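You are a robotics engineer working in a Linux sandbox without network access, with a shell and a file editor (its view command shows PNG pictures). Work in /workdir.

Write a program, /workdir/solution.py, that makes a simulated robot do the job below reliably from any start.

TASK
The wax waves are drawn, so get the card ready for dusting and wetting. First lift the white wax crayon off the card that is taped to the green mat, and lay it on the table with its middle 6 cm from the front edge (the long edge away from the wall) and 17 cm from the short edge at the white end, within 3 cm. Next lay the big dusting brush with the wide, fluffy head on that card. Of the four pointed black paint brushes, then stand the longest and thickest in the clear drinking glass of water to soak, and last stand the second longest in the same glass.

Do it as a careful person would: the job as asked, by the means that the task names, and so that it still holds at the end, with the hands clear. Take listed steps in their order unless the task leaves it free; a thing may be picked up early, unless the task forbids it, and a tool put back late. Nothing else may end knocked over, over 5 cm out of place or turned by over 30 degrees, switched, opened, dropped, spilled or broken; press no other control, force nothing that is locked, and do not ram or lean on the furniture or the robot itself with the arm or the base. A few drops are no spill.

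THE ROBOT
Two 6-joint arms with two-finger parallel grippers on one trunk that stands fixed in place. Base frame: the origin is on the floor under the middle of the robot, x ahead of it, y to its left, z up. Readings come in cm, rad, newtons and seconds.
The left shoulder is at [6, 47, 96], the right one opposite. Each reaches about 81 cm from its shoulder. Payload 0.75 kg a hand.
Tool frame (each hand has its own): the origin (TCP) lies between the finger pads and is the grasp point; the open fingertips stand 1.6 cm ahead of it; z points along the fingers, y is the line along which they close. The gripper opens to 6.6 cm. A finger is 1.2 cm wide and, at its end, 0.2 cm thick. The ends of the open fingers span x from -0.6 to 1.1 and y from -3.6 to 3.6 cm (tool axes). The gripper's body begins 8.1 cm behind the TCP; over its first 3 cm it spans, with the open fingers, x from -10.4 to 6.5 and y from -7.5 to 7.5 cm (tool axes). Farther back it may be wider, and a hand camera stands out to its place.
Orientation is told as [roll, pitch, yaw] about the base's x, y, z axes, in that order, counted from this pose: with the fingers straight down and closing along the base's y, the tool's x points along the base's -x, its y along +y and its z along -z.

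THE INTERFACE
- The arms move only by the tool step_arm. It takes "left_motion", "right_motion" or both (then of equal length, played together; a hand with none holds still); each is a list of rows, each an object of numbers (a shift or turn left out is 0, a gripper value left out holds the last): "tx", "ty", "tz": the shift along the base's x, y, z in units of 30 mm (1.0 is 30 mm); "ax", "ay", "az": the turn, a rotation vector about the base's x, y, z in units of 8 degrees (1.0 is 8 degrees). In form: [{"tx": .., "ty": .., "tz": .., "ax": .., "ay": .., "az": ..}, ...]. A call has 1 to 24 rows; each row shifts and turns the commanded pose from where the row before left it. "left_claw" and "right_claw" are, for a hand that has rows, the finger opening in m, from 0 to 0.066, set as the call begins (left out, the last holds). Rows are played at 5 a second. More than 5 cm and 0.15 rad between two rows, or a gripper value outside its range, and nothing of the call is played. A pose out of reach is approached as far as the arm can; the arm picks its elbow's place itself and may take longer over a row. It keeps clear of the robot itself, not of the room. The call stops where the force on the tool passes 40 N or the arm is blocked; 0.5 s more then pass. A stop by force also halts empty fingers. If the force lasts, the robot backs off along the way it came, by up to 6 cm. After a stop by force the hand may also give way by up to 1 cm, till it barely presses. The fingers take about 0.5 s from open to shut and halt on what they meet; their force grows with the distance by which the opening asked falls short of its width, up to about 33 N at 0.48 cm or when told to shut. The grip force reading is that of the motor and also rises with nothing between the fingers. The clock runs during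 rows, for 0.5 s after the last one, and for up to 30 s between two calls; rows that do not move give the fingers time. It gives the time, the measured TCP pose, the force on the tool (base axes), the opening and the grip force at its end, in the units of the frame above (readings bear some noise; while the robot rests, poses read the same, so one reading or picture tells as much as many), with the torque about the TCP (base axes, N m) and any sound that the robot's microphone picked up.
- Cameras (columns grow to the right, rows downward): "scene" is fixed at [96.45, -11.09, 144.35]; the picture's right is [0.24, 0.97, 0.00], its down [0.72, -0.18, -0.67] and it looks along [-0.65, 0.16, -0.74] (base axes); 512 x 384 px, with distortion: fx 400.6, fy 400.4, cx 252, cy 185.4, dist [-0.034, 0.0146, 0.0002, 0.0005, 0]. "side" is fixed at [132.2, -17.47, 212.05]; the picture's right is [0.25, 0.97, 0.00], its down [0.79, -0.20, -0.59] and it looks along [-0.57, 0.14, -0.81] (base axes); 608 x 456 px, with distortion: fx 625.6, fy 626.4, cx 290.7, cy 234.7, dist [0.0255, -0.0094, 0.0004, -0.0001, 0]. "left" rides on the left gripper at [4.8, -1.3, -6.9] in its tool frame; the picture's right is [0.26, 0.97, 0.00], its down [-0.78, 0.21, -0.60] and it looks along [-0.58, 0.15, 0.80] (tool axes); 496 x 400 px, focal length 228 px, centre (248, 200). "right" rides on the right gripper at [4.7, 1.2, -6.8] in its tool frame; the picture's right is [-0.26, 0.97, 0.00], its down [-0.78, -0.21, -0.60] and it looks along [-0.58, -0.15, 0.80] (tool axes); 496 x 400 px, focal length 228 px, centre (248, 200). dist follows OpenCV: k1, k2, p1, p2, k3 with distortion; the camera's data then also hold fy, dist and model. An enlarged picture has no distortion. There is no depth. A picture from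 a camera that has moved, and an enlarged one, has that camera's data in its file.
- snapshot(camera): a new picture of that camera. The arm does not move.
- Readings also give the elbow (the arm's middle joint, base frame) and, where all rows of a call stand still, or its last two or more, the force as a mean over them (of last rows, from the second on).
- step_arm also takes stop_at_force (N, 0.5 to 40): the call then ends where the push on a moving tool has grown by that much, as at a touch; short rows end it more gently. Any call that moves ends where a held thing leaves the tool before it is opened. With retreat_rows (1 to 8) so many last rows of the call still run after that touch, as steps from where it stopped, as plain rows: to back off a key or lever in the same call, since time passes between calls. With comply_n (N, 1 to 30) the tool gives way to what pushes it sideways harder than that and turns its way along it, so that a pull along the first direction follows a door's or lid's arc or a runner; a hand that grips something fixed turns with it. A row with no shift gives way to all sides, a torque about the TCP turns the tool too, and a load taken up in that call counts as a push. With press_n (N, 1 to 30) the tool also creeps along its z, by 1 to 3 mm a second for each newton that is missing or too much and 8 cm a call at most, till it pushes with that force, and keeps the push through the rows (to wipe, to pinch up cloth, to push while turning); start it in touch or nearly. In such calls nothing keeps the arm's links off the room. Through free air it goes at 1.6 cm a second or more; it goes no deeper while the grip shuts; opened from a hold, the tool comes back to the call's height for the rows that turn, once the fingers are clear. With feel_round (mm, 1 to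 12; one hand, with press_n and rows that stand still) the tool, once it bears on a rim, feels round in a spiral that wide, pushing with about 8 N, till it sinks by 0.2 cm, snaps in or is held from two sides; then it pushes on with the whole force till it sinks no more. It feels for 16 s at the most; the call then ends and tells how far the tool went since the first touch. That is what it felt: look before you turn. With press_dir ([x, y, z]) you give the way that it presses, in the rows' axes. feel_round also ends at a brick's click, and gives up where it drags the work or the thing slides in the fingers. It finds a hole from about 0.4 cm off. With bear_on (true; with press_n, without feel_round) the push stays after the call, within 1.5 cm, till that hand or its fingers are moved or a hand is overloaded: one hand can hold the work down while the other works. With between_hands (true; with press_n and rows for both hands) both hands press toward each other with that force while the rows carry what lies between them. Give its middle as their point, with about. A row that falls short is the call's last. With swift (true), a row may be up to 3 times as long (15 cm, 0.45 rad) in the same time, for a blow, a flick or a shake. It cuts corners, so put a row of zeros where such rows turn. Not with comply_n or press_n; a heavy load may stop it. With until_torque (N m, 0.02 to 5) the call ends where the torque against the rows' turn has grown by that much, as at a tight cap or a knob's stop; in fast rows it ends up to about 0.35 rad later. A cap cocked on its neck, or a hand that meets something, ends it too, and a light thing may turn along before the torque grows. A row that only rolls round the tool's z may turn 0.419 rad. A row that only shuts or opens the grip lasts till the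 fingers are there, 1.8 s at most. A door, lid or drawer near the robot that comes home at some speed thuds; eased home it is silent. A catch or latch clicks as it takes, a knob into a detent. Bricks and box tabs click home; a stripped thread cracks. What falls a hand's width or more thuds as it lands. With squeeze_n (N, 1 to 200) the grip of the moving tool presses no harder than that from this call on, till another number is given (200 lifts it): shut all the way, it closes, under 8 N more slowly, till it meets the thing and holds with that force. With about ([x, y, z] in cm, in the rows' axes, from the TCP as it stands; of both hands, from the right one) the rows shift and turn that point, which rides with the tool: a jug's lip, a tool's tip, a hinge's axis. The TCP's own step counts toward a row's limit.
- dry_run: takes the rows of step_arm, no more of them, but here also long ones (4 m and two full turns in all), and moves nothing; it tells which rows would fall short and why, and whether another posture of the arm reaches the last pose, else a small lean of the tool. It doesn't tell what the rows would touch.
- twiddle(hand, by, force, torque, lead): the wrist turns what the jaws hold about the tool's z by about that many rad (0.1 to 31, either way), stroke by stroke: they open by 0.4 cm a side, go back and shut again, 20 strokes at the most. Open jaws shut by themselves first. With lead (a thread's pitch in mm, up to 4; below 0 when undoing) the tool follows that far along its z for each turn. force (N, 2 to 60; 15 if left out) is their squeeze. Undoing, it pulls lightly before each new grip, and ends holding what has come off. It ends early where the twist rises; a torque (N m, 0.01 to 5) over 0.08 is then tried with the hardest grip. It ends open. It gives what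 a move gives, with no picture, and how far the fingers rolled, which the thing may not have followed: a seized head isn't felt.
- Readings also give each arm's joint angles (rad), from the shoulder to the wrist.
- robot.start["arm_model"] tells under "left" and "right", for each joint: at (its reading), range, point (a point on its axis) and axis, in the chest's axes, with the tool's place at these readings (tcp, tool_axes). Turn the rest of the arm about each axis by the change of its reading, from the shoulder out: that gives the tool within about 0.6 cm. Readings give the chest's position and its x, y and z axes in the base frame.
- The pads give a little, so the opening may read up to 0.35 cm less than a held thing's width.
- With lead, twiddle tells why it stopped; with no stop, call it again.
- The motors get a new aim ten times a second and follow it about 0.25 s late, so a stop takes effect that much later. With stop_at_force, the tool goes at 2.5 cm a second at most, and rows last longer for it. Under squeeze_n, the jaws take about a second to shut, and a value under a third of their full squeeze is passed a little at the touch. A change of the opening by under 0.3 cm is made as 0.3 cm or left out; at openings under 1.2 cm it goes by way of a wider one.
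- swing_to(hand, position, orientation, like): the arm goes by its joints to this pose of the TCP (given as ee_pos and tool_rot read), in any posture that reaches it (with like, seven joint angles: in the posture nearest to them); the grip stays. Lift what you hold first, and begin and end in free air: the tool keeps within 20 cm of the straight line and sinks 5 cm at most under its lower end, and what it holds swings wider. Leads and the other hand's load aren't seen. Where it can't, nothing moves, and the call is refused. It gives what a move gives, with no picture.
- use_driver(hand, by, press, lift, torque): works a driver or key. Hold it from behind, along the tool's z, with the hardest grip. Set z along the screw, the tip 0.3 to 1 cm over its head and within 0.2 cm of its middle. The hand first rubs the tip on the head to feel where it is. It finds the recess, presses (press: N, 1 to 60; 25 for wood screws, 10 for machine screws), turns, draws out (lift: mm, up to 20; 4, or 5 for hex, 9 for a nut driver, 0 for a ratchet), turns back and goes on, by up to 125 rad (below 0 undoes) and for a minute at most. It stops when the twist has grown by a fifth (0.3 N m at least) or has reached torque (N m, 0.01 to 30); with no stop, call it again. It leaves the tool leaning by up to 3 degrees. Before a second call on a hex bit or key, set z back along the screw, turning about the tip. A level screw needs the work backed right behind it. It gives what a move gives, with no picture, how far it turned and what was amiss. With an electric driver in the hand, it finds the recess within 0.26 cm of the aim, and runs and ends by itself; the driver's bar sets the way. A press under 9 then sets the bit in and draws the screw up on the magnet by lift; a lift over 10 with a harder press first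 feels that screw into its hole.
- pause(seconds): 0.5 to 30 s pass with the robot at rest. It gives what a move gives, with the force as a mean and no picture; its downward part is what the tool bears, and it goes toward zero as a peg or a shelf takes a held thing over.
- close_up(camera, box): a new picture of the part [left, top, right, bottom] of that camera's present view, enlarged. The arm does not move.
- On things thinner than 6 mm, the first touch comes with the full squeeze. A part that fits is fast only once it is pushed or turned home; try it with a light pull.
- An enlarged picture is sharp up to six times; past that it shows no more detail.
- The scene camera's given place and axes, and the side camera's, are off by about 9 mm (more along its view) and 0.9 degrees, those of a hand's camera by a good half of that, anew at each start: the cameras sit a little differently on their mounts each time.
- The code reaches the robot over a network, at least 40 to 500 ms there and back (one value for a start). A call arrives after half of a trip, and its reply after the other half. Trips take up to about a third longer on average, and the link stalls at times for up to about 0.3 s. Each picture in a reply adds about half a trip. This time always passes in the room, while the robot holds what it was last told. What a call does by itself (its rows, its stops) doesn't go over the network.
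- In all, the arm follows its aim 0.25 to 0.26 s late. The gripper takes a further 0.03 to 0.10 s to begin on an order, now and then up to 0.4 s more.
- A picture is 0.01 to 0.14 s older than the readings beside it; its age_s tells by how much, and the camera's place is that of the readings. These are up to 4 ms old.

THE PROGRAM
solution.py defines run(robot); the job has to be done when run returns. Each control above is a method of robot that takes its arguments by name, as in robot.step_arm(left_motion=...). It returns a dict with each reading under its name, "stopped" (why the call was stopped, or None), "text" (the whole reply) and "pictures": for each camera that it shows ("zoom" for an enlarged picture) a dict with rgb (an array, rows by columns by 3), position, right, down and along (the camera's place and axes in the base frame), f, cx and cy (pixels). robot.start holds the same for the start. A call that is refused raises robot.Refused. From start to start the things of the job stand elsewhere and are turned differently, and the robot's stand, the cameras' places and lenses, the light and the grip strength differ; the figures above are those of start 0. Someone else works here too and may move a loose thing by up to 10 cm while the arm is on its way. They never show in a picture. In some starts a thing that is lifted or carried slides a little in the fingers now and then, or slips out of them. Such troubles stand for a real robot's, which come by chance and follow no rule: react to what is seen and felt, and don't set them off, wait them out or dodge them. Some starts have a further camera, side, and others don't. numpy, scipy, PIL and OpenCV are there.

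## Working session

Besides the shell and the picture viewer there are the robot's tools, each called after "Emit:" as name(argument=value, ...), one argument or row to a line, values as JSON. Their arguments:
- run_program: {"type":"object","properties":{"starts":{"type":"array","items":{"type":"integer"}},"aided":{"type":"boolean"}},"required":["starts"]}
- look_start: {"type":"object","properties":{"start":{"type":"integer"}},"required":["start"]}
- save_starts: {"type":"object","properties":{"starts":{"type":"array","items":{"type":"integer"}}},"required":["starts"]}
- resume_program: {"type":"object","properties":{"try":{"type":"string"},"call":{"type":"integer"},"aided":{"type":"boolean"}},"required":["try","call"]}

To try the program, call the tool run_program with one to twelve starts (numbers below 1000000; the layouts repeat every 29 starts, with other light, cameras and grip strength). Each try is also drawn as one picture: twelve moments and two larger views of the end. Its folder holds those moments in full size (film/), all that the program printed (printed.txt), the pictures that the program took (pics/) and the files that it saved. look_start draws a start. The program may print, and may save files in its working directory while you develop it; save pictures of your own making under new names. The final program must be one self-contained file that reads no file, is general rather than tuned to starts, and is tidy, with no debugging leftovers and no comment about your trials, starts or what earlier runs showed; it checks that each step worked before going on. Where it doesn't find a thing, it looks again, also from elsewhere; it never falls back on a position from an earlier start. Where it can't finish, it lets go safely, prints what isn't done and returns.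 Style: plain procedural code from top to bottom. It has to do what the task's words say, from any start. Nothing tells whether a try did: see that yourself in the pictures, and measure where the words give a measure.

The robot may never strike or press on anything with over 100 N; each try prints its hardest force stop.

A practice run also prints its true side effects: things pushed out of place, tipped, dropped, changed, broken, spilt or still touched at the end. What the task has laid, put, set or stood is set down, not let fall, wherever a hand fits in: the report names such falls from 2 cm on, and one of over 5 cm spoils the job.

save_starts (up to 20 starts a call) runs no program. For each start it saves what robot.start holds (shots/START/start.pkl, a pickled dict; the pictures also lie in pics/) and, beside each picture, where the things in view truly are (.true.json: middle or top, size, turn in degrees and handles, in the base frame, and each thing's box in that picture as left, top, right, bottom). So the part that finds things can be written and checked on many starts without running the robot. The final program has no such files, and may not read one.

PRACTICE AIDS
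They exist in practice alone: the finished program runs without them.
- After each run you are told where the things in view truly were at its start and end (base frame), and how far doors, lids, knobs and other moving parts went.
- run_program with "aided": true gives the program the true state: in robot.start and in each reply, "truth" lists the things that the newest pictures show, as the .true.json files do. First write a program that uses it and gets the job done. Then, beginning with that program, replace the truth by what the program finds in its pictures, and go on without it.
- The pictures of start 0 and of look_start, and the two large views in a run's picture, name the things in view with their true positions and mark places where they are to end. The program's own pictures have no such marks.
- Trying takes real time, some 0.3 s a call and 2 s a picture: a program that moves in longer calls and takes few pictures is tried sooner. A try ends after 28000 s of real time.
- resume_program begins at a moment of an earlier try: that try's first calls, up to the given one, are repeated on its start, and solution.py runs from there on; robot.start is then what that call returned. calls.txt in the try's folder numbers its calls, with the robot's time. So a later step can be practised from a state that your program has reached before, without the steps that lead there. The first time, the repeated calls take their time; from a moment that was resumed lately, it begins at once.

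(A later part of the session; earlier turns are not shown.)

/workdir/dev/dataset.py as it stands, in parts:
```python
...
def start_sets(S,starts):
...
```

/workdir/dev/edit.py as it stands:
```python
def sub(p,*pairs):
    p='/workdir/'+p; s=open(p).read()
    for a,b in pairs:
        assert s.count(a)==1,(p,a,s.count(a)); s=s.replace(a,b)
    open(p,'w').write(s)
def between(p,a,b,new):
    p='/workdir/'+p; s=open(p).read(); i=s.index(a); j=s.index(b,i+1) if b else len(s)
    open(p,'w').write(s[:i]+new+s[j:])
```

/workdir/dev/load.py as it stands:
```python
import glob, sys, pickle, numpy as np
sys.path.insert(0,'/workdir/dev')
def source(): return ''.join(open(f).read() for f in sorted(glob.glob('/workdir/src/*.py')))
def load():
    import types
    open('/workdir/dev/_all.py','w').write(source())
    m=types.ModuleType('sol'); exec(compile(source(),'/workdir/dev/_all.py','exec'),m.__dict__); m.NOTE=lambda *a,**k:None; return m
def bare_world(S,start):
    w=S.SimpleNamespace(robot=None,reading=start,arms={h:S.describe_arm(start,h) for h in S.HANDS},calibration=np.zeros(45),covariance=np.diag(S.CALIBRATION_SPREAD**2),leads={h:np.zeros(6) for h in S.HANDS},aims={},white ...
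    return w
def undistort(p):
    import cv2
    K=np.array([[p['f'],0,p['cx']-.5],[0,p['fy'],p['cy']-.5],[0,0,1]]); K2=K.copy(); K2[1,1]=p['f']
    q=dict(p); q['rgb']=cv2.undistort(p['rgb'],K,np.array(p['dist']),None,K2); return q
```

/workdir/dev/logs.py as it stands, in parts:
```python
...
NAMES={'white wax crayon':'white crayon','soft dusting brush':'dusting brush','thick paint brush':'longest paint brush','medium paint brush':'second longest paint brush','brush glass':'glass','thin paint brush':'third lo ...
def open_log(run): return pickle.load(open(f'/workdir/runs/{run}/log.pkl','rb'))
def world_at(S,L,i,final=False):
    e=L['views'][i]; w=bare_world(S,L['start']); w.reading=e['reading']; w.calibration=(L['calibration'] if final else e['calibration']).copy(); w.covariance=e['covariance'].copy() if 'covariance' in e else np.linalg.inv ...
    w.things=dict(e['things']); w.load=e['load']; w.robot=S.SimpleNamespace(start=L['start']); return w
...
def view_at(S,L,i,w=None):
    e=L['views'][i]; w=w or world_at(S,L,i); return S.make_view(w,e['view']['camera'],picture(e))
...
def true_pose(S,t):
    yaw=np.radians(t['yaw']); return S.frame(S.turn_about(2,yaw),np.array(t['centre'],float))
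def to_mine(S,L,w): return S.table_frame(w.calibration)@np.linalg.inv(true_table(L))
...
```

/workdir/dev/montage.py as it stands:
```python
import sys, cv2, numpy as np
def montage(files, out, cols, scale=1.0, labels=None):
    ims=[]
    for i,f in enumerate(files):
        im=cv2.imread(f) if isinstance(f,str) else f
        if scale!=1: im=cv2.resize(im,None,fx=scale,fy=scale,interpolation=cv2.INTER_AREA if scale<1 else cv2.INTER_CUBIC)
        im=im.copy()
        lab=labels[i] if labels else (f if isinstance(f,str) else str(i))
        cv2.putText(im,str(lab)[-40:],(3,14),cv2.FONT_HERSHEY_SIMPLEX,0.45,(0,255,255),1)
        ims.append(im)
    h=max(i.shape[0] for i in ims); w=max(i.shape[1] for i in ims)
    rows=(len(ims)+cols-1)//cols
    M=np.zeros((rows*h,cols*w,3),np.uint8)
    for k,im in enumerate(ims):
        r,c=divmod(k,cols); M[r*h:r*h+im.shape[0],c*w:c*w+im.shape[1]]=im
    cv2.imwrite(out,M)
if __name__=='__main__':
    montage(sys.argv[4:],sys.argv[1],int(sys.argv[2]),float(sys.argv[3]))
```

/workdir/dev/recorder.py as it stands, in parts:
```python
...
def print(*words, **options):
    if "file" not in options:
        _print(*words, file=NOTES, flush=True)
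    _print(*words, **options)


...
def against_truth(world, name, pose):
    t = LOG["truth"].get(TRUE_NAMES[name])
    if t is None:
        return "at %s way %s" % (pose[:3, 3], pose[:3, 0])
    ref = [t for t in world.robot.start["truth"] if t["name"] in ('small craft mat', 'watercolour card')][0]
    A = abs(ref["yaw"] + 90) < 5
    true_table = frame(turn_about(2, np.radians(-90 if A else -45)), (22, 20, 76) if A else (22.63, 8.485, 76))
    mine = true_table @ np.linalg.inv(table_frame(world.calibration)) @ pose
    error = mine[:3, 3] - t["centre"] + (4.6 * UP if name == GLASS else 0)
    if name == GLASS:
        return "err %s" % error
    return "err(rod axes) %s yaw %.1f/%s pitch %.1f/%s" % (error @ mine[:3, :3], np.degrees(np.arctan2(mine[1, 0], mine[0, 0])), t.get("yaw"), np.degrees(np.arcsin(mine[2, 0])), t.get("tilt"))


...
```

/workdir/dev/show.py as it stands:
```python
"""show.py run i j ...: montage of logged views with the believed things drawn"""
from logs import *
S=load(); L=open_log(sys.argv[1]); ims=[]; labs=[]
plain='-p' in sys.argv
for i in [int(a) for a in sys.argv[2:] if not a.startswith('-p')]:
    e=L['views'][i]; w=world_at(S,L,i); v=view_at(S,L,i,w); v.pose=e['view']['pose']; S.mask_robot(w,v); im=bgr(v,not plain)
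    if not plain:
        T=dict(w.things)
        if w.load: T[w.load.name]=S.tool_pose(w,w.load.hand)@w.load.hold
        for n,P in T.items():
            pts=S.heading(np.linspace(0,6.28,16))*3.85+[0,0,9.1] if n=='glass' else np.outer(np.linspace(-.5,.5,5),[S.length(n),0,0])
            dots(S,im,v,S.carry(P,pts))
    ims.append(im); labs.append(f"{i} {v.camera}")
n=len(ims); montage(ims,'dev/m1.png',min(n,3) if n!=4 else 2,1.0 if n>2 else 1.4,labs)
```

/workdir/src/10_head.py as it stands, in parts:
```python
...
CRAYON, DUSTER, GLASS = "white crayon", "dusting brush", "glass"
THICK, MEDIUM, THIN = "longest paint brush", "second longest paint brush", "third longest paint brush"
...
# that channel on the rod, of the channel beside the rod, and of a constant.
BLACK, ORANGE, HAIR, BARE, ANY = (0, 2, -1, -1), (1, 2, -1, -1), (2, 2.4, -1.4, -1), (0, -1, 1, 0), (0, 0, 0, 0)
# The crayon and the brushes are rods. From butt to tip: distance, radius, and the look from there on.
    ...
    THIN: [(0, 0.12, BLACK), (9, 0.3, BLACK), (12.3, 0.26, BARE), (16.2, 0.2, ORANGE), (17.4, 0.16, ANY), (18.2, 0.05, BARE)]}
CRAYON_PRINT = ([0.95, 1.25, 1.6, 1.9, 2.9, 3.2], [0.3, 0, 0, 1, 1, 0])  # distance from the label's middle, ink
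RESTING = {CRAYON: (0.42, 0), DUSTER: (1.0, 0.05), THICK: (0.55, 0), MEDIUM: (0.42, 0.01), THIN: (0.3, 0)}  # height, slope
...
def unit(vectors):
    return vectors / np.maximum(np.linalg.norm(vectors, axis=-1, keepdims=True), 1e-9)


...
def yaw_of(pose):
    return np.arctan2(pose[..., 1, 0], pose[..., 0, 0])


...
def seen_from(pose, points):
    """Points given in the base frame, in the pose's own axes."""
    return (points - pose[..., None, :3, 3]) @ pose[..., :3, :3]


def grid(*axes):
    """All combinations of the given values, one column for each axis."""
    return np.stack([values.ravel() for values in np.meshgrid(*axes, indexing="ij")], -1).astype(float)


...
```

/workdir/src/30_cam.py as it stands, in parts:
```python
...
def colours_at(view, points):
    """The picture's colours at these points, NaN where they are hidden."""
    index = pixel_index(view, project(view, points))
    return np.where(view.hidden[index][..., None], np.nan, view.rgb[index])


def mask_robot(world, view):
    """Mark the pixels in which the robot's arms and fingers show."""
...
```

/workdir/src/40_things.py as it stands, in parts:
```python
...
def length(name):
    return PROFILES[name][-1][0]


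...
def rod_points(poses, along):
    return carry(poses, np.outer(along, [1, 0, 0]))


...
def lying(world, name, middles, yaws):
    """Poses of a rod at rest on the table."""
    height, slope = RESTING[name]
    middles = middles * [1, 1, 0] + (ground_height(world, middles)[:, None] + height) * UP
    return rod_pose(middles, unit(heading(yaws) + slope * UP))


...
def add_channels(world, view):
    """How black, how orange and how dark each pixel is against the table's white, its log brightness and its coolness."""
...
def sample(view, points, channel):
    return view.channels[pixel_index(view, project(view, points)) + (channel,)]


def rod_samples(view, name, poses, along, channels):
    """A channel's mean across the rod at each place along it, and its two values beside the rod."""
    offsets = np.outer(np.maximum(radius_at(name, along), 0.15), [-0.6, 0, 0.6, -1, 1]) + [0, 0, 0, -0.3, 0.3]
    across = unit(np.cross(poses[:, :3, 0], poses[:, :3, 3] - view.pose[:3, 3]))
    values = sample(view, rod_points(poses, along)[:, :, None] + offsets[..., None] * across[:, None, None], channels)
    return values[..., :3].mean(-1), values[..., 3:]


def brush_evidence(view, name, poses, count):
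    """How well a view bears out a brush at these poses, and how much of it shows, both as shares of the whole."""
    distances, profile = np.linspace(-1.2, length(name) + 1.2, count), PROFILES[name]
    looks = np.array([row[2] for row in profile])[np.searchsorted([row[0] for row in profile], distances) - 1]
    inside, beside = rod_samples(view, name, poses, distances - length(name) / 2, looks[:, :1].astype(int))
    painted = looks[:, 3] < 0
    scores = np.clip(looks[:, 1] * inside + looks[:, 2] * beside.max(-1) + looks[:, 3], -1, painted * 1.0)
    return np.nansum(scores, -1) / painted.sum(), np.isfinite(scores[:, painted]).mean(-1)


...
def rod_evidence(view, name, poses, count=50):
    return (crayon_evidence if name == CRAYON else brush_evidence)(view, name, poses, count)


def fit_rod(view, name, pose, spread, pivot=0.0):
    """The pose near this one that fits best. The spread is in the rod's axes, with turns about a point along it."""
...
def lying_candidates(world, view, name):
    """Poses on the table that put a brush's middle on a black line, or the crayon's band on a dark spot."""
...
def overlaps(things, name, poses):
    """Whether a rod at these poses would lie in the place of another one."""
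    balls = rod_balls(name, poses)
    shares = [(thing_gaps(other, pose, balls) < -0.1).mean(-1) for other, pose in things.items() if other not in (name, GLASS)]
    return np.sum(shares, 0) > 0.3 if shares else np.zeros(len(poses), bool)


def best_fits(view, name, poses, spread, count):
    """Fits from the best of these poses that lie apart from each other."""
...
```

Emit:
run_program(
  starts=[0,2],
  aided=true,
)

```text
start 0: the program ran to its end; ended at 298 s after 137 calls; force stops 0; side effects: none; picture: runs/011_start0/film.png
truly, at the start (base frame, cm): white wax crayon middle [60.6, -7.0, 76.7], turned 124.0 degrees; front of the craft table top [85.2, -35.0, 76.0], turned -45.0 degrees; soft dusting brush middle [49.5, -1.4, 77.0], turned 45.0 degrees; watercolour card middle [62.0, -7.2, 76.2], turned -45.0 degrees; thick paint brush middle [53.1, 14.8, 76.6], turned -45.0 degrees; brush glass top [31.0, 10.0, 77.2], turned -166.0 degrees; medium paint brush middle [39.6, 4.1, 76.4], turned 48.0 degrees; brush glass middle [31.0, 10.0, 80.6], turned -166.0 degrees; bottom-edge tape strip middle [57.1, -12.0, 76.2], turned -45.0 degrees; left-edge tape strip middle [58.3, -3.2, 76.3], turned -135.0 degrees; flat greeting card middle [64.3, 19.1, 76.0], turned -48.0 degrees; small craft mat middle [62.2, -7.1, 76.1], turned -45.0 degrees; right-edge tape strip middle [66.0, -10.9, 76.3], turned -134.0 degrees; top-edge tape strip middle [66.9, -2.3, 76.2], turned -45.0 degrees; hello stamp middle [70.0, 38.9, 77.3], turned -57.0 degrees
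truly, at the end (base frame, cm): white wax crayon middle [40.8, 0.9, 76.4], turned 50.0 degrees; front of the craft table top [85.2, -35.0, 76.0], turned -45.0 degrees; soft dusting brush middle [59.3, -10.2, 77.3], turned 45.0 degrees; watercolour card middle [61.6, -7.5, 76.2], turned -45.0 degrees; thick paint brush middle [27.4, 10.2, 86.2], turned -11.0 degrees; medium paint brush middle [39.6, 4.1, 76.4], turned 48.0 degrees; brush glass middle [31.0, 10.0, 80.6], turned -166.0 degrees; wiping cloth middle [41.8, 67.0, 88.3], its own corners [[27.5, 67.3, 88.3], [41.0, 52.9, 88.3], [55.5, 66.5, 88.4], [42.0, 80.9, 88.3]], 100% lying open
Giving up, as the longest paint brush was not found.
Not done: stand the longest paint brush in the glass; stand the second longest paint brush in the glass.
cpu 56.7 pictures 52

start 2: the program ran to its end; ended at 271 s after 139 calls; force stops 0; side effects: none; picture: runs/011_start2/film.png
truly, at the start (base frame, cm): white wax crayon middle [37.9, -17.8, 76.7], turned 79.0 degrees; front of the craft table top [35.5, -55.0, 76.0], turned -90.0 degrees; soft dusting brush middle [34.0, -6.0, 77.0], turned 0.0 degrees; watercolour card middle [38.8, -18.9, 76.2], turned -90.0 degrees; thick paint brush middle [48.1, 6.3, 76.6], turned 4.0 degrees; brush glass top [42.5, 15.7, 77.2], turned -175.0 degrees; medium paint brush middle [31.2, 7.0, 76.4], turned 72.0 degrees; right-edge tape strip middle [38.9, -24.4, 76.3], turned -179.0 degrees; small craft mat middle [39.0, -19.0, 76.1], turned -90.0 degrees; top-edge tape strip middle [45.7, -18.9, 76.2], turned -90.0 degrees; bottom-edge tape strip middle [31.8, -18.9, 76.2], turned -90.0 degrees; left-edge tape strip middle [39.0, -13.5, 76.3],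 turned 180.0 degrees; brush glass middle [42.5, 15.7, 80.6], turned -175.0 degrees; practice card middle [61.0, -16.0, 76.0], turned -86.0 degrees; fine paint brush middle [62.2, -32.6, 76.3], turned 4.0 degrees; thin paint brush middle [64.2, -33.5, 76.4], turned 7.0 degrees
truly, at the end (base frame, cm): white wax crayon middle [26.9, 3.9, 76.4], turned 69.0 degrees; front of the craft table top [35.5, -55.0, 76.0], turned -90.0 degrees; soft dusting brush middle [36.5, -18.5, 77.3], turned -2.0 degrees; watercolour card middle [39.1, -18.3, 76.2], turned -90.0 degrees; thick paint brush middle [46.0, 16.9, 86.2], turned -166.0 degrees; brush glass top [42.5, 15.7, 77.2], turned -175.0 degrees; medium paint brush middle [39.7, 14.2, 85.3], turned 50.0 degrees; brush glass middle [42.5, 15.7, 80.6], turned -175.0 degrees; right-edge tape strip middle [39.2, -23.8, 76.3], turned -180.0 degrees; small craft mat middle [39.3, -18.4, 76.1], turned -90.0 degrees; bottom-edge tape strip middle [32.2, -18.2, 76.2], turned -90.0 degrees; top-edge tape strip middle [46.1, -18.4, 76.2], turned -91.0 degrees; left-edge tape strip middle [39.3, -12.9, 76.3], turned 179.0 degrees; fine paint brush middle [62.2, -32.6, 76.3], turned 4.0 degrees; thin paint brush middle [64.2, -33.5, 76.4], turned 7.0 degrees; wiping cloth middle [76.9, 47.8, 88.3], its own corners [[67.0, 58.2, 88.3], [66.4, 38.4, 88.3], [86.3, 37.8, 88.4], [86.9, 57.5, 88.3]], 100% lying open
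The job is done.
cpu 35.6 pictures 48
```

```bash
cd /workdir && cat runs/011_start0/notes.txt | cut -c1-150 | sed 's/(rod axes)//' | grep -v "^      \|v13 " | head -120
```

```text
[30 v12 76s]   search scene glass q 0.87 shown 1.00 err [-0.28 -0.01  0.  ]
[30 v12 76s]   search scene dusting brush q 0.75 shown 1.00 err [ 0.42 -0.11 -0.02] yaw 45.4/45.0 pitch 2.9/3
[30 v12 76s]   search scene longest paint  q 0.92 shown 1.00 err [-0.3  -0.17 -0.05] yaw -45.1/-45.0 pitch 0.0/0
[30 v12 76s]   search scene second longest none
[30 v12 76s]   search left second longest none
[30 v12 76s]   search right second longest none
[30 v12 76s]   search scene white crayon q 0.94 shown 1.00 err [-0.59  0.21 -0.08] yaw 124.4/124.0 pitch 0.0/0
[33 v14 87s]   search scene second longest none
[33 v14 87s]   search left second longest q 0.89 shown 0.94 err [ 0.02 -0.05  0.02] yaw 48.0/48.0 pitch 0.6/1
[34 v14 93s] round set()
[34 v14 93s] plan white crayon right -1.0 [ 10. -30.   0.] 7.97
[40 v16 108s] own white crayon q 0.51 shown 1.00 err [-0.43  0.06 -0.1 ] yaw 124.5/124.0 pitch 0.0/0
[42 v16 113s] leg right off [-0.12 -0.14 -0.15] turn [-0.4   0.41 -0.21]
[43 v16 114s] leg right off [-0.23 -0.02 -0.1 ] turn [ 0.01  0.39 -0.06]
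[44 v16 116s] leg right off [0.51 0.18 0.97] turn [ 0.82 -0.99 -0.14]
[45 v16 118s] shut right off [0.6  0.32 0.38] 0.73 22.7
[46 v16 121s] leg right off [-0.02  0.07 -0.76] turn [ 0.    0.37 -0.  ]
[51 v19 130s] leg right off [ 0.07  0.15 -0.1 ] turn [-0.05  0.23 -0.18]
[52 v19 131s] leg right off [-0.02 -0.09 -0.09] turn [-0.19  0.06  0.12]
[53 v19 133s] leg right off [-0.12 -0.09 -0.06] turn [ 0.06  0.16 -0.01]
[54 v19 134s] leg right off [0.15 0.16 0.82] turn [ 0.74 -0.63  0.17]
[54 v19 134s] release white crayon q 0.00 shown 0.00 err [-0.64 -0.03  0.47] yaw 50.0/50.0 pitch 1.0/9
[56 v19 140s] leg right off [ 0.15  0.13 -0.51] turn [-0.37 -0.29  0.21]
[60 v22 143s] round set()
[60 v22 143s] plan dusting brush right -2.0 [28.  0.  0.] 2.26
[64 v24 152s] own dusting brush q 0.53 shown 1.00 err [ 0.86 -0.15 -0.01] yaw 45.3/45.0 pitch 2.9/3
[66 v24 157s] leg right off [ 0.12 -0.13 -0.02] turn [-0.11 -0.18  0.35]
[67 v24 158s] leg right off [0.1  0.08 0.03] turn [ 0.22  0.1  -0.38]
[68 v24 160s] leg right off [-0.02 -0.    0.6 ] turn [ 0.26 -0.43 -0.13]
[69 v24 162s] shut right off [0.25 0.21 0.27] 1.77 19.7
[70 v24 165s] leg right off [-0.01 -0.09 -0.49] turn [-0.43  0.42 -0.21]
[75 v27 170s] leg right off [ 0.1  -0.02  0.1 ] turn [ 0.07  0.07 -0.05]
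[76 v27 172s] leg right off [-0.29  0.03 -0.01] turn [-0.02  0.16  0.12]
[77 v27 173s] leg right off [ 0.13 -0.01  0.08] turn [ 0.07  0.25 -0.07]
[78 v27 175s] leg right off [0.21 0.03 0.69] turn [ 0.21 -0.72 -0.08]
[78 v27 175s] release dusting brush q 0.00 shown 0.00 err [ 1.06 -0.07  0.15] yaw 44.8/45.0 pitch 3.5/3
[80 v27 180s] leg right off [ 0.06  0.   -0.33] turn [-0.03  0.04 -0.12]
[84 v30 184s] round set()
[84 v30 184s] plan longest paint brush left -2.5 [20.  0.  0.] 0.5
[89 v32 195s]   calibrate left 66 84 1.8
[89 v32 195s] own longest paint  q 0.82 shown 0.88 err [ 0.43  0.28 -0.03] yaw -45.1/-45.0 pitch 0.0/0
[91 v32 200s] leg left off [-0.18  0.13 -0.1 ] turn [-0.02  0.44  0.6 ]
[92 v32 201s] leg left off [-0.08 -0.01 -0.07] turn [ 0.02 -0.02 -0.11]
[93 v32 203s] leg left off [0.16 0.06 0.74] turn [-0.4 -0.5  0.1]
[94 v32 205s] shut left off [ 0.53 -0.11  0.37] 0.99 19.8
[95 v32 207s] leg left off [ 0.29 -0.06 -0.22] turn [-0.02  0.17  0.12]
[102 v37 215s] hold scene -0.5 0.0 longest paint  q 0.47 shown 0.58 err [ 0.22 -0.19  0.12] yaw -11.6/-12.0 pitch -59.8/69
[102 v37 215s] hold right -0.5 0.0 longest paint  q 0.94 shown 0.73 err [0.09 0.1  0.15] yaw -11.8/-12.0 pitch -60.6/69
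[102 v37 215s] assumed longest paint  q 0.00 shown 0.00 err [ 0.68 -0.18  0.1 ] yaw -11.7/-12.0 pitch -60.0/69
[103 v37 220s] leg left off [ 0.16 -0.04  0.06] turn [-0.26 -0.23  0.21]
[104 v37 222s] leg left off [-0.03  0.   -0.  ] turn [-0.17 -0.24  0.34]
[105 v37 223s] leg left off [-0.25  0.07 -0.06] turn [ 0.43  0.59 -0.1 ]
[106 v37 225s] leg left off [-0.05 -0.05 -0.07] turn [-0.07  0.05 -0.21]
[106 v37 225s] release longest paint  q 0.00 shown 0.00 err [0.14 0.14 0.17] yaw -15.5/-16.0 pitch -60.2/70
[108 v37 229s] leg left off [ 0.13 -0.06 -0.15] turn [-0.36  0.35 -0.08]
[113 v40 234s]   standing [(0.03, 0.82), (0.0, 0.0), (-0.11, 0.15)]
[113 v40 234s]   search scene longest paint  none
[113 v40 234s]   search left longest paint  none
[113 v40 234s]   search right longest paint  none
[116 v42 242s]   standing [(-0.03, 1.0), (0.1, 0.15)]
[116 v42 242s]   search scene longest paint  none
[116 v42 242s]   search left longest paint  none
[120 v44 252s]   standing [(-0.03, 1.0), (0.0, 0.27)]
[120 v44 252s]   search scene longest paint  none
[120 v44 252s]   search right longest paint  none
[124 v46 263s]   standing [(-0.0, 1.0), (-0.15, 0.15)]
[124 v46 263s]   search scene longest paint  none
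[124 v46 263s]   search left longest paint  none
[128 v48 273s]   standing [(-0.04, 1.0), (0.0, 0.0)]
[128 v48 273s]   search scene longest paint  none
[128 v48 273s]   search right longest paint  none
[132 v50 281s]   standing [(0.0, 1.0), (0.0, 0.0)]
[132 v50 281s]   search scene longest paint  none
[132 v50 281s]   search left longest paint  none
[136 v52 290s]   standing [(0.0, 0.27), (-0.06, 0.09)]
[136 v52 290s]   search scene longest paint  none
[136 v52 290s]   search right longest paint  none
[137 v52 298s] round {'longest paint brush'}
Giving up, as the longest paint brush was not found.
Not done: stand the longest paint brush in the glass; stand the second longest paint brush in the glass.
cpu 56.7 pictures 52
```

```bash
cd /workdir && export OPENBLAS_NUM_THREADS=1 && python dev/show.py 011_start0 9 10 11 37 38 39 35 36 41
```

```text
(no output)
```

View /workdir/dev/m1.png

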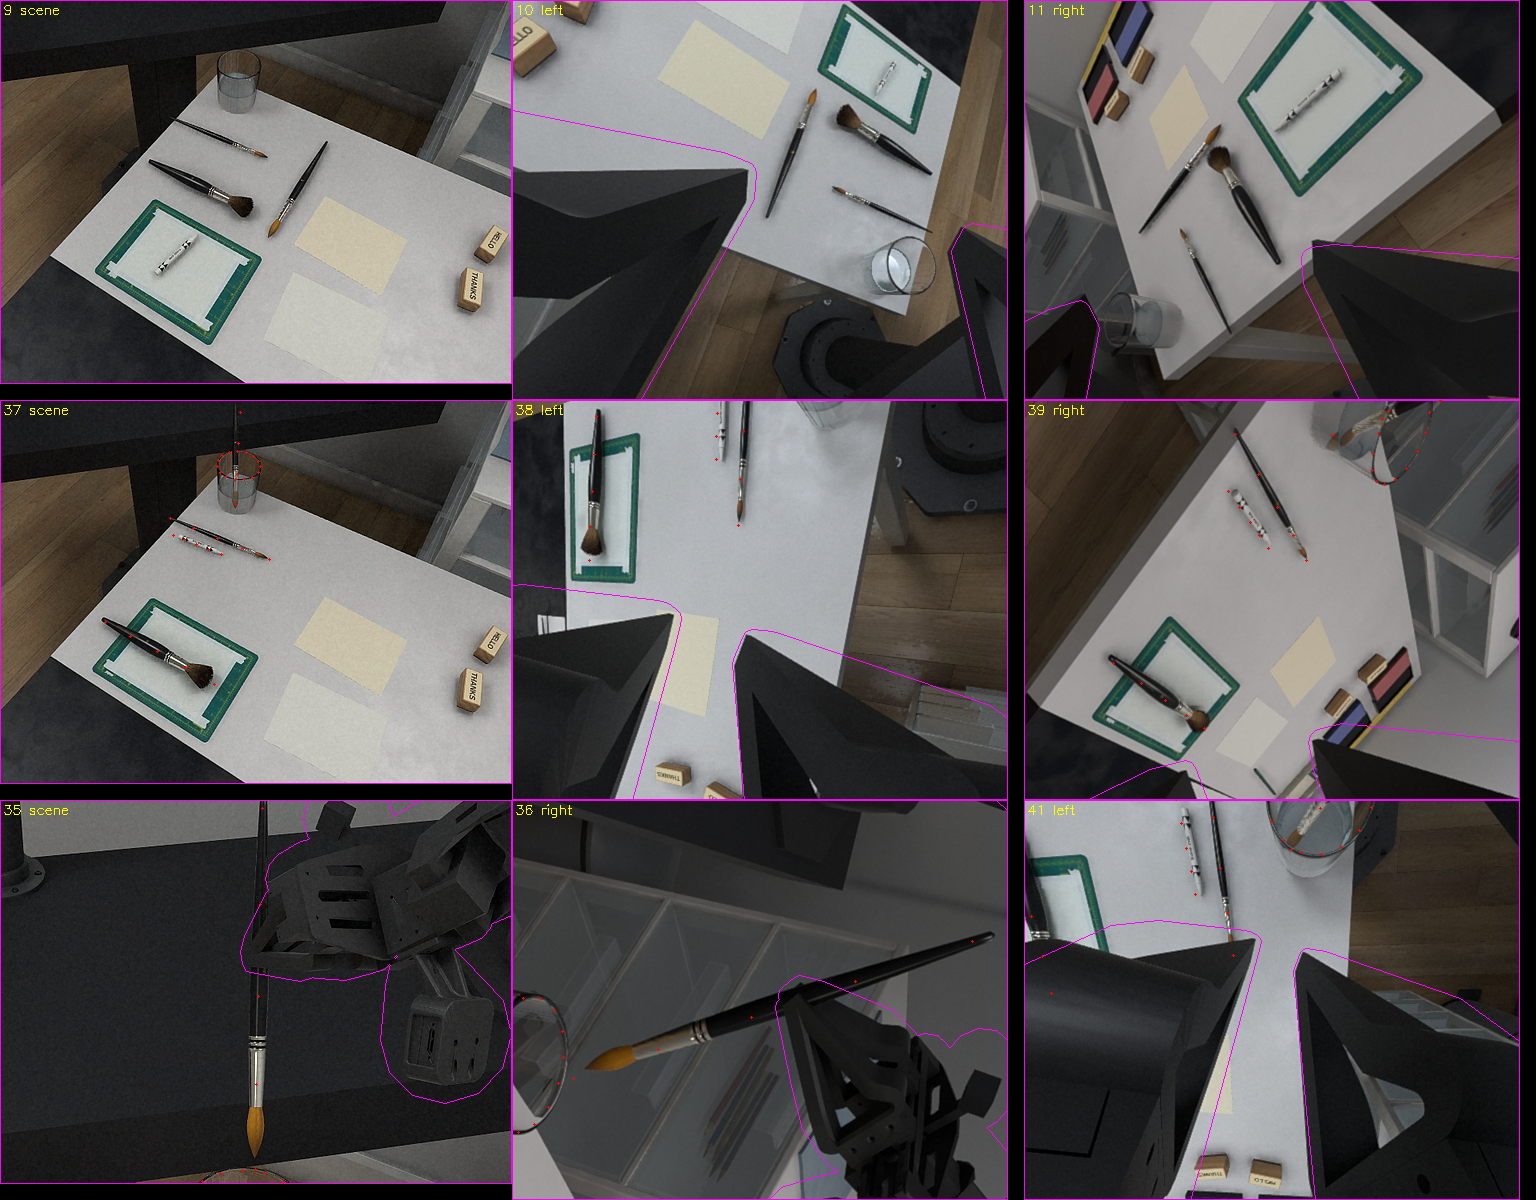

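```bash
cd /workdir && export OPENBLAS_NUM_THREADS=1 && cat > dev/t18.py <<'E'
from logs import *
S=load(); L=open_log(sys.argv[1]); name=getattr(S,sys.argv[2])
for i in map(int,sys.argv[3:]):
    e=L['views'][i]; w=world_at(S,L,i); v=view_at(S,L,i,w); v.pose=e['view']['pose']; S.mask_robot(w,v); S.add_channels(w,v)
    t=[t for n,t in e['truth'].items() if NAMES.get(n)==name][0]; P=to_mine(S,L,w)@true_pose(S,t); P=S.lying(w,name,P[None,:3,3],S.yaw_of(P)[None])[0]
    f=S.fit_rod(v,name,P,S.LYING_SPREAD); print(i,v.camera,'at truth q %.2f shown %.2f'%(f.quality,f.shown),S.seen_from(P,f.pose[None,:3,3]))
    poses=S.lying_candidates(w,v,name); d=np.abs(S.rod_points(poses,[-8,8])-S.rod_points(f.pose,[-8,8])).max((1,2)); print(' candidates',len(poses),'nearest',np.sort(d)[:3])
    poses=poses[np.argsort(-S.rod_evidence(v,name,poses,16)[0])[:800]]
    for g in S.best_fits(v,name,poses[~S.overlaps(w.things,name,poses)],S.LYING_SPREAD,3): print('  fit q %.2f shown %.2f'%(g.quality,g.shown),S.seen_from(P,g.pose[None,:3,3]),np.degrees(S.yaw_of(g.pose)-S.yaw_of(P)).round())
    for rival in (S.DUSTER,S.THICK,S.MEDIUM,S.THIN):
        shifts,flips=S.grid(np.arange(-3,3.1,.5),[0,np.pi]).T
        ps=S.lying(w,rival,S.rod_points(f.pose,shifts),S.yaw_of(f.pose)+flips); print('   rival',rival,round(S.best_fits(v,rival,ps,S.LYING_SPREAD,1)[0].quality,2))
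E
python dev/t18.py 011_start0 MEDIUM 9 10 11
```

```text
9 scene at truth q 0.83 shown 1.00 [[ 0.12 -0.06 -0.  ]]
 candidates 23616 nearest [0.37 0.46 0.48]
  fit q 0.83 shown 1.00 [[ 0.17 -0.04  0.  ]] 0.0
  fit q 0.74 shown 1.00 [[17.07 -2.59 -0.16]] -93.0
  fit q 0.54 shown 1.00 [[-4.98 -0.1   0.04]] -179.0
   rival dusting brush 0.07
   rival longest paint brush 0.49
   rival second longest paint brush 0.83
   rival third longest paint brush 0.9
10 left at truth q 0.65 shown 1.00 [[ 0.9   0.03 -0.  ]]
 candidates 21888 nearest [0.36 0.44 0.47]
  fit q 0.74 shown 1.00 [[17.02 -3.18 -0.15]] -93.0
  fit q 0.67 shown 1.00 [[ 0.45  0.02 -0.01]] 0.0
  fit q 0.55 shown 1.00 [[-5.01  0.09  0.05]] -180.0
   rival dusting brush 0.02
   rival longest paint brush 0.22
   rival second longest paint brush 0.67
   rival third longest paint brush 0.85
11 right at truth q 0.76 shown 1.00 [[ 0.44 -0.12 -0.  ]]
 candidates 19368 nearest [0.23 0.32 0.47]
  fit q 0.76 shown 1.00 [[ 0.1  -0.16 -0.01]] 0.0
  fit q 0.60 shown 1.00 [[16.97 -3.92 -0.17]] -93.0
  fit q 0.48 shown 1.00 [[-6.56 -0.35  0.07]] -178.0
   rival dusting brush -0.06
   rival longest paint brush 0.35
   rival second longest paint brush 0.76
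   rival third longest paint brush 0.83
```

```bash
cd /workdir && export OPENBLAS_NUM_THREADS=1 && cat > dev/t19.py <<'E'
from dataset import *
import collections
S=load(); NAMES['fine paint brush']='fine'
R=collections.defaultdict(list)
for s,w,views,T in start_sets(S,range(0,40,1)):
    for v in views:
        S.add_channels(w,v)
        for n,P in T.items():
            if 'paint' not in n and n!='fine': continue
            row=[]
            for m in (S.THICK,S.MEDIUM,S.THIN):
                shifts,flips=S.grid(np.arange(-3,3.1,.5),[0,np.pi]).T
                ps=S.lying(w,m,S.rod_points(P,shifts),S.yaw_of(P)+flips); f=S.best_fits(v,m,ps,S.LYING_SPREAD,1)[0]; row.append(f.quality)
                if m==n or n=='fine': sh=f.shown
            if sh>.8: R[n,v.camera=='scene'].append(row)
for k,v in sorted(R.items()):
    v=np.array(v); print(k,len(v),'mean',v.mean(0),'min',v.min(0),'max',v.max(0),'thick-med',np.percentile(v[:,0]-v[:,1],[0,50,100]),'med-thin',np.percentile(v[:,1]-v[:,2],[0,50,100]))
E
time python dev/t19.py
```

```text
('fine', False) 16 mean [-0.39 -0.31 -0.14] min [-0.68 -0.66 -0.43] max [-0.25  0.2   0.44] thick-med [-0.66 -0.03  0.12] med-thin [-0.57 -0.16  0.1 ]
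('fine', True) 5 mean [-0.08 -0.05 -0.07] min [-0.32 -0.33 -0.43] max [0.28 0.16 0.24] thick-med [-0.34  0.    0.13] med-thin [-0.32  0.1   0.23]
('longest paint brush', False) 15 mean [0.88 0.74 0.52] min [ 0.69  0.33 -0.02] max [0.97 0.91 0.68] thick-med [0.01 0.12 0.65] med-thin [0.   0.2  0.41]
('longest paint brush', True) 40 mean [0.86 0.62 0.4 ] min [0.67 0.35 0.17] max [0.95 0.79 0.56] thick-med [0.11 0.24 0.36] med-thin [0.14 0.21 0.34]
('second longest paint brush', False) 24 mean [0.68 0.9  0.84] min [0.33 0.72 0.14] max [0.92 0.98 0.96] thick-med [-0.48 -0.2  -0.  ] med-thin [-0.11  0.02  0.81]
('second longest paint brush', True) 40 mean [0.37 0.74 0.77] min [0.15 0.45 0.34] max [0.54 0.91 0.88] thick-med [-0.47 -0.38 -0.22] med-thin [-0.18 -0.02  0.16]
('third longest paint brush', False) 7 mean [-0.25  0.06  0.36] min [-0.44 -0.18 -0.  ] max [-0.13  0.28  0.62] thick-med [-0.4  -0.32 -0.24] med-thin [-0.37 -0.34 -0.18]
('third longest paint brush', True) 2 mean [-0.12  0.08  0.29] min [-0.31 -0.27 -0.1 ] max [0.08 0.42 0.67] thick-med [-0.35 -0.19 -0.04] med-thin [-0.25 -0.21 -0.17]
real	2m23.923s
user	2m13.196s
sys	0m1.246s
```

```bash
cd /workdir && export OPENBLAS_NUM_THREADS=1 && python - <<'E'
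import sys; sys.path.insert(0,'dev')
from edit import *
between('src/10_head.py',"BLACK, ORANGE, HAIR, BARE, ANY =","CRAYON_PRINT",'''BLACK, ORANGE, HAIR = (0, 2, -1, -1), (1, 2, -1, -1), (2, 2.4, -1.4, -1)
BARE, BEYOND, ANY = (0, -1, 1, 0), (0, -3, 3, 0), (0, 0, 0, 0)
# The crayon and the brushes are rods. From butt to tip: distance, radius, and the look from there on.
PROFILES = {
    CRAYON: [(0, 0.4, ANY), (9.6, 0.4, ANY)],
    DUSTER: [(-1.2, 0.28, BARE), (0, 0.28, BLACK), (3, 0.6, BLACK), (7, 0.88, BLACK), (9, 0.97, BLACK), (11.3, 0.82, BARE),
             (15.0, 0.6, HAIR), (18, 1.5, HAIR), (19.4, 1.0, ANY), (19.8, 0.9, ANY)],
    THICK: [(-2, 0.2, BEYOND), (-0.25, 0.2, BLACK), (5, 0.42, BLACK), (10.5, 0.57, BLACK), (14.55, 0.55, BARE),
            (19.15, 0.38, ORANGE), (20.5, 0.53, ORANGE), (21.7, 0.3, ANY), (22.5, 0.05, ANY)],
    MEDIUM: [(-2, 0.15, BEYOND), (-0.25, 0.15, BLACK), (5, 0.3, BLACK), (10, 0.44, BLACK), (13.3, 0.37, BARE),
             (17.5, 0.27, ORANGE), (18.4, 0.33, ORANGE), (19.1, 0.22, ANY), (20, 0.05, ANY)],
    THIN: [(-2, 0.12, BEYOND), (-0.25, 0.12, BLACK), (9, 0.3, BLACK), (12.3, 0.26, BARE), (16.2, 0.2, ORANGE),
           (17.4, 0.16, ANY), (18.2, 0.05, ANY)]}
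''')
sub('src/40_things.py',('''    distances, profile = np.linspace(-1.2, length(name) + 1.2, count), PROFILES[name]
    looks = np.array([row[2] for row in profile])[np.searchsorted([row[0] for row in profile], distances) - 1]
''','''    profile = PROFILES[name]
    distances = np.linspace(profile[0][0] + 0.1, length(name) - 0.5, count)
    looks = np.array([row[2] for row in profile])[np.searchsorted([row[0] for row in profile], distances) - 1]
'''),("+ looks[:, 3], -1, painted * 1.0)","+ looks[:, 3], painted - 2.0, painted * 1.0)"),
("[-0.6, 0, 0.6, -1, 1]","[-0.5, 0, 0.5, -1, 1]"))
E
sed -i 's/-0.25, \(0\.[0-9]*\), BLACK/0, \1, BLACK/' src/10_head.py; time python dev/t19.py
```

```text
('fine', False) 17 mean [-0.37 -0.27 -0.04] min [-0.67 -0.62 -0.48] max [-0.23  0.33  0.51] thick-med [-0.67 -0.05  0.11] med-thin [-0.72 -0.22  0.14]
('fine', True) 5 mean [ 0.02 -0.04 -0.03] min [-0.31 -0.28 -0.41] max [0.33 0.15 0.36] thick-med [-0.18  0.16  0.18] med-thin [-0.34  0.13  0.21]
('longest paint brush', False) 14 mean [0.89 0.68 0.54] min [ 0.68  0.3  -0.04] max [0.97 0.87 0.67] thick-med [0.04 0.19 0.67] med-thin [0.01 0.11 0.36]
('longest paint brush', True) 40 mean [0.87 0.56 0.41] min [0.67 0.29 0.19] max [0.97 0.72 0.56] thick-med [0.11 0.31 0.42] med-thin [0.08 0.15 0.3 ]
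('second longest paint brush', False) 24 mean [0.77 0.92 0.81] min [0.47 0.77 0.1 ] max [0.99 0.97 0.95] thick-med [-0.41 -0.11  0.02] med-thin [-0.1   0.09  0.83]
('second longest paint brush', True) 40 mean [0.45 0.78 0.75] min [0.19 0.46 0.3 ] max [0.59 0.96 0.91] thick-med [-0.42 -0.33 -0.18] med-thin [-0.16  0.05  0.25]
('third longest paint brush', False) 7 mean [-0.21  0.13  0.42] min [-0.41 -0.16  0.09] max [-0.04  0.34  0.62] thick-med [-0.47 -0.34 -0.24] med-thin [-0.36 -0.28 -0.25]
('third longest paint brush', True) 2 mean [-0.05  0.15  0.34] min [-0.32 -0.21 -0.05] max [0.23 0.51 0.73] thick-med [-0.29 -0.2  -0.11] med-thin [-0.22 -0.19 -0.16]
real	1m2.775s
user	1m2.004s
sys	0m0.380s
```

```bash
cd /workdir && export OPENBLAS_NUM_THREADS=1 && cat > dev/t20.py <<'E'
from dataset import *
import collections
S=load(); R=collections.defaultdict(list); ims=[];labs=[]
for s,w,views,T in start_sets(S,range(0,40,1)):
    v=views[0]
    if v.camera!='scene': continue
    S.add_channels(w,v)
    n=S.MEDIUM; P=T[n]; P=S.lying(w,n,P[None,:3,3],S.yaw_of(P)[None])[0]; f=S.fit_rod(v,n,P,S.LYING_SPREAD)
    shifts,flips=S.grid(np.arange(-3,3.1,.5),[0,np.pi]).T
    g=S.best_fits(v,S.THIN,S.lying(w,S.THIN,S.rod_points(P,shifts),S.yaw_of(P)+flips),S.LYING_SPREAD,1)[0]
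    if f.quality>g.quality and f.quality>.65 and s>3: continue
    ac=S.unit(np.cross(P[:3,0],P[:3,3]-v.pose[:3,3]))
    a,b=np.meshgrid(np.arange(-13,12,.05),np.arange(-1.3,1.3,.05))
    pts=P[:3,3]+a[...,None]*P[:3,0]+b[...,None]*ac
    im=np.nan_to_num(S.colours_at(v,pts))[...,::-1]*1.3; ch=np.nan_to_num(np.stack([S.sample(v,pts,0)*.5,S.sample(v,pts,0),S.sample(v,pts,1)],-1))*255
    im=np.clip(np.r_[im,ch],0,255).astype(np.uint8)
    for k in (0,13.3,17.5,19.1): cv2.line(im,(int((k+3)*20),48),(int((k+3)*20),58),(255,0,0),1)
    ims.append(im); labs.append('%d med %.2f thin %.2f'%(s,f.quality,g.quality))
montage(ims,'dev/m1.png',3,1,labs)
E
python dev/t20.py
```

```text
(no output)
```

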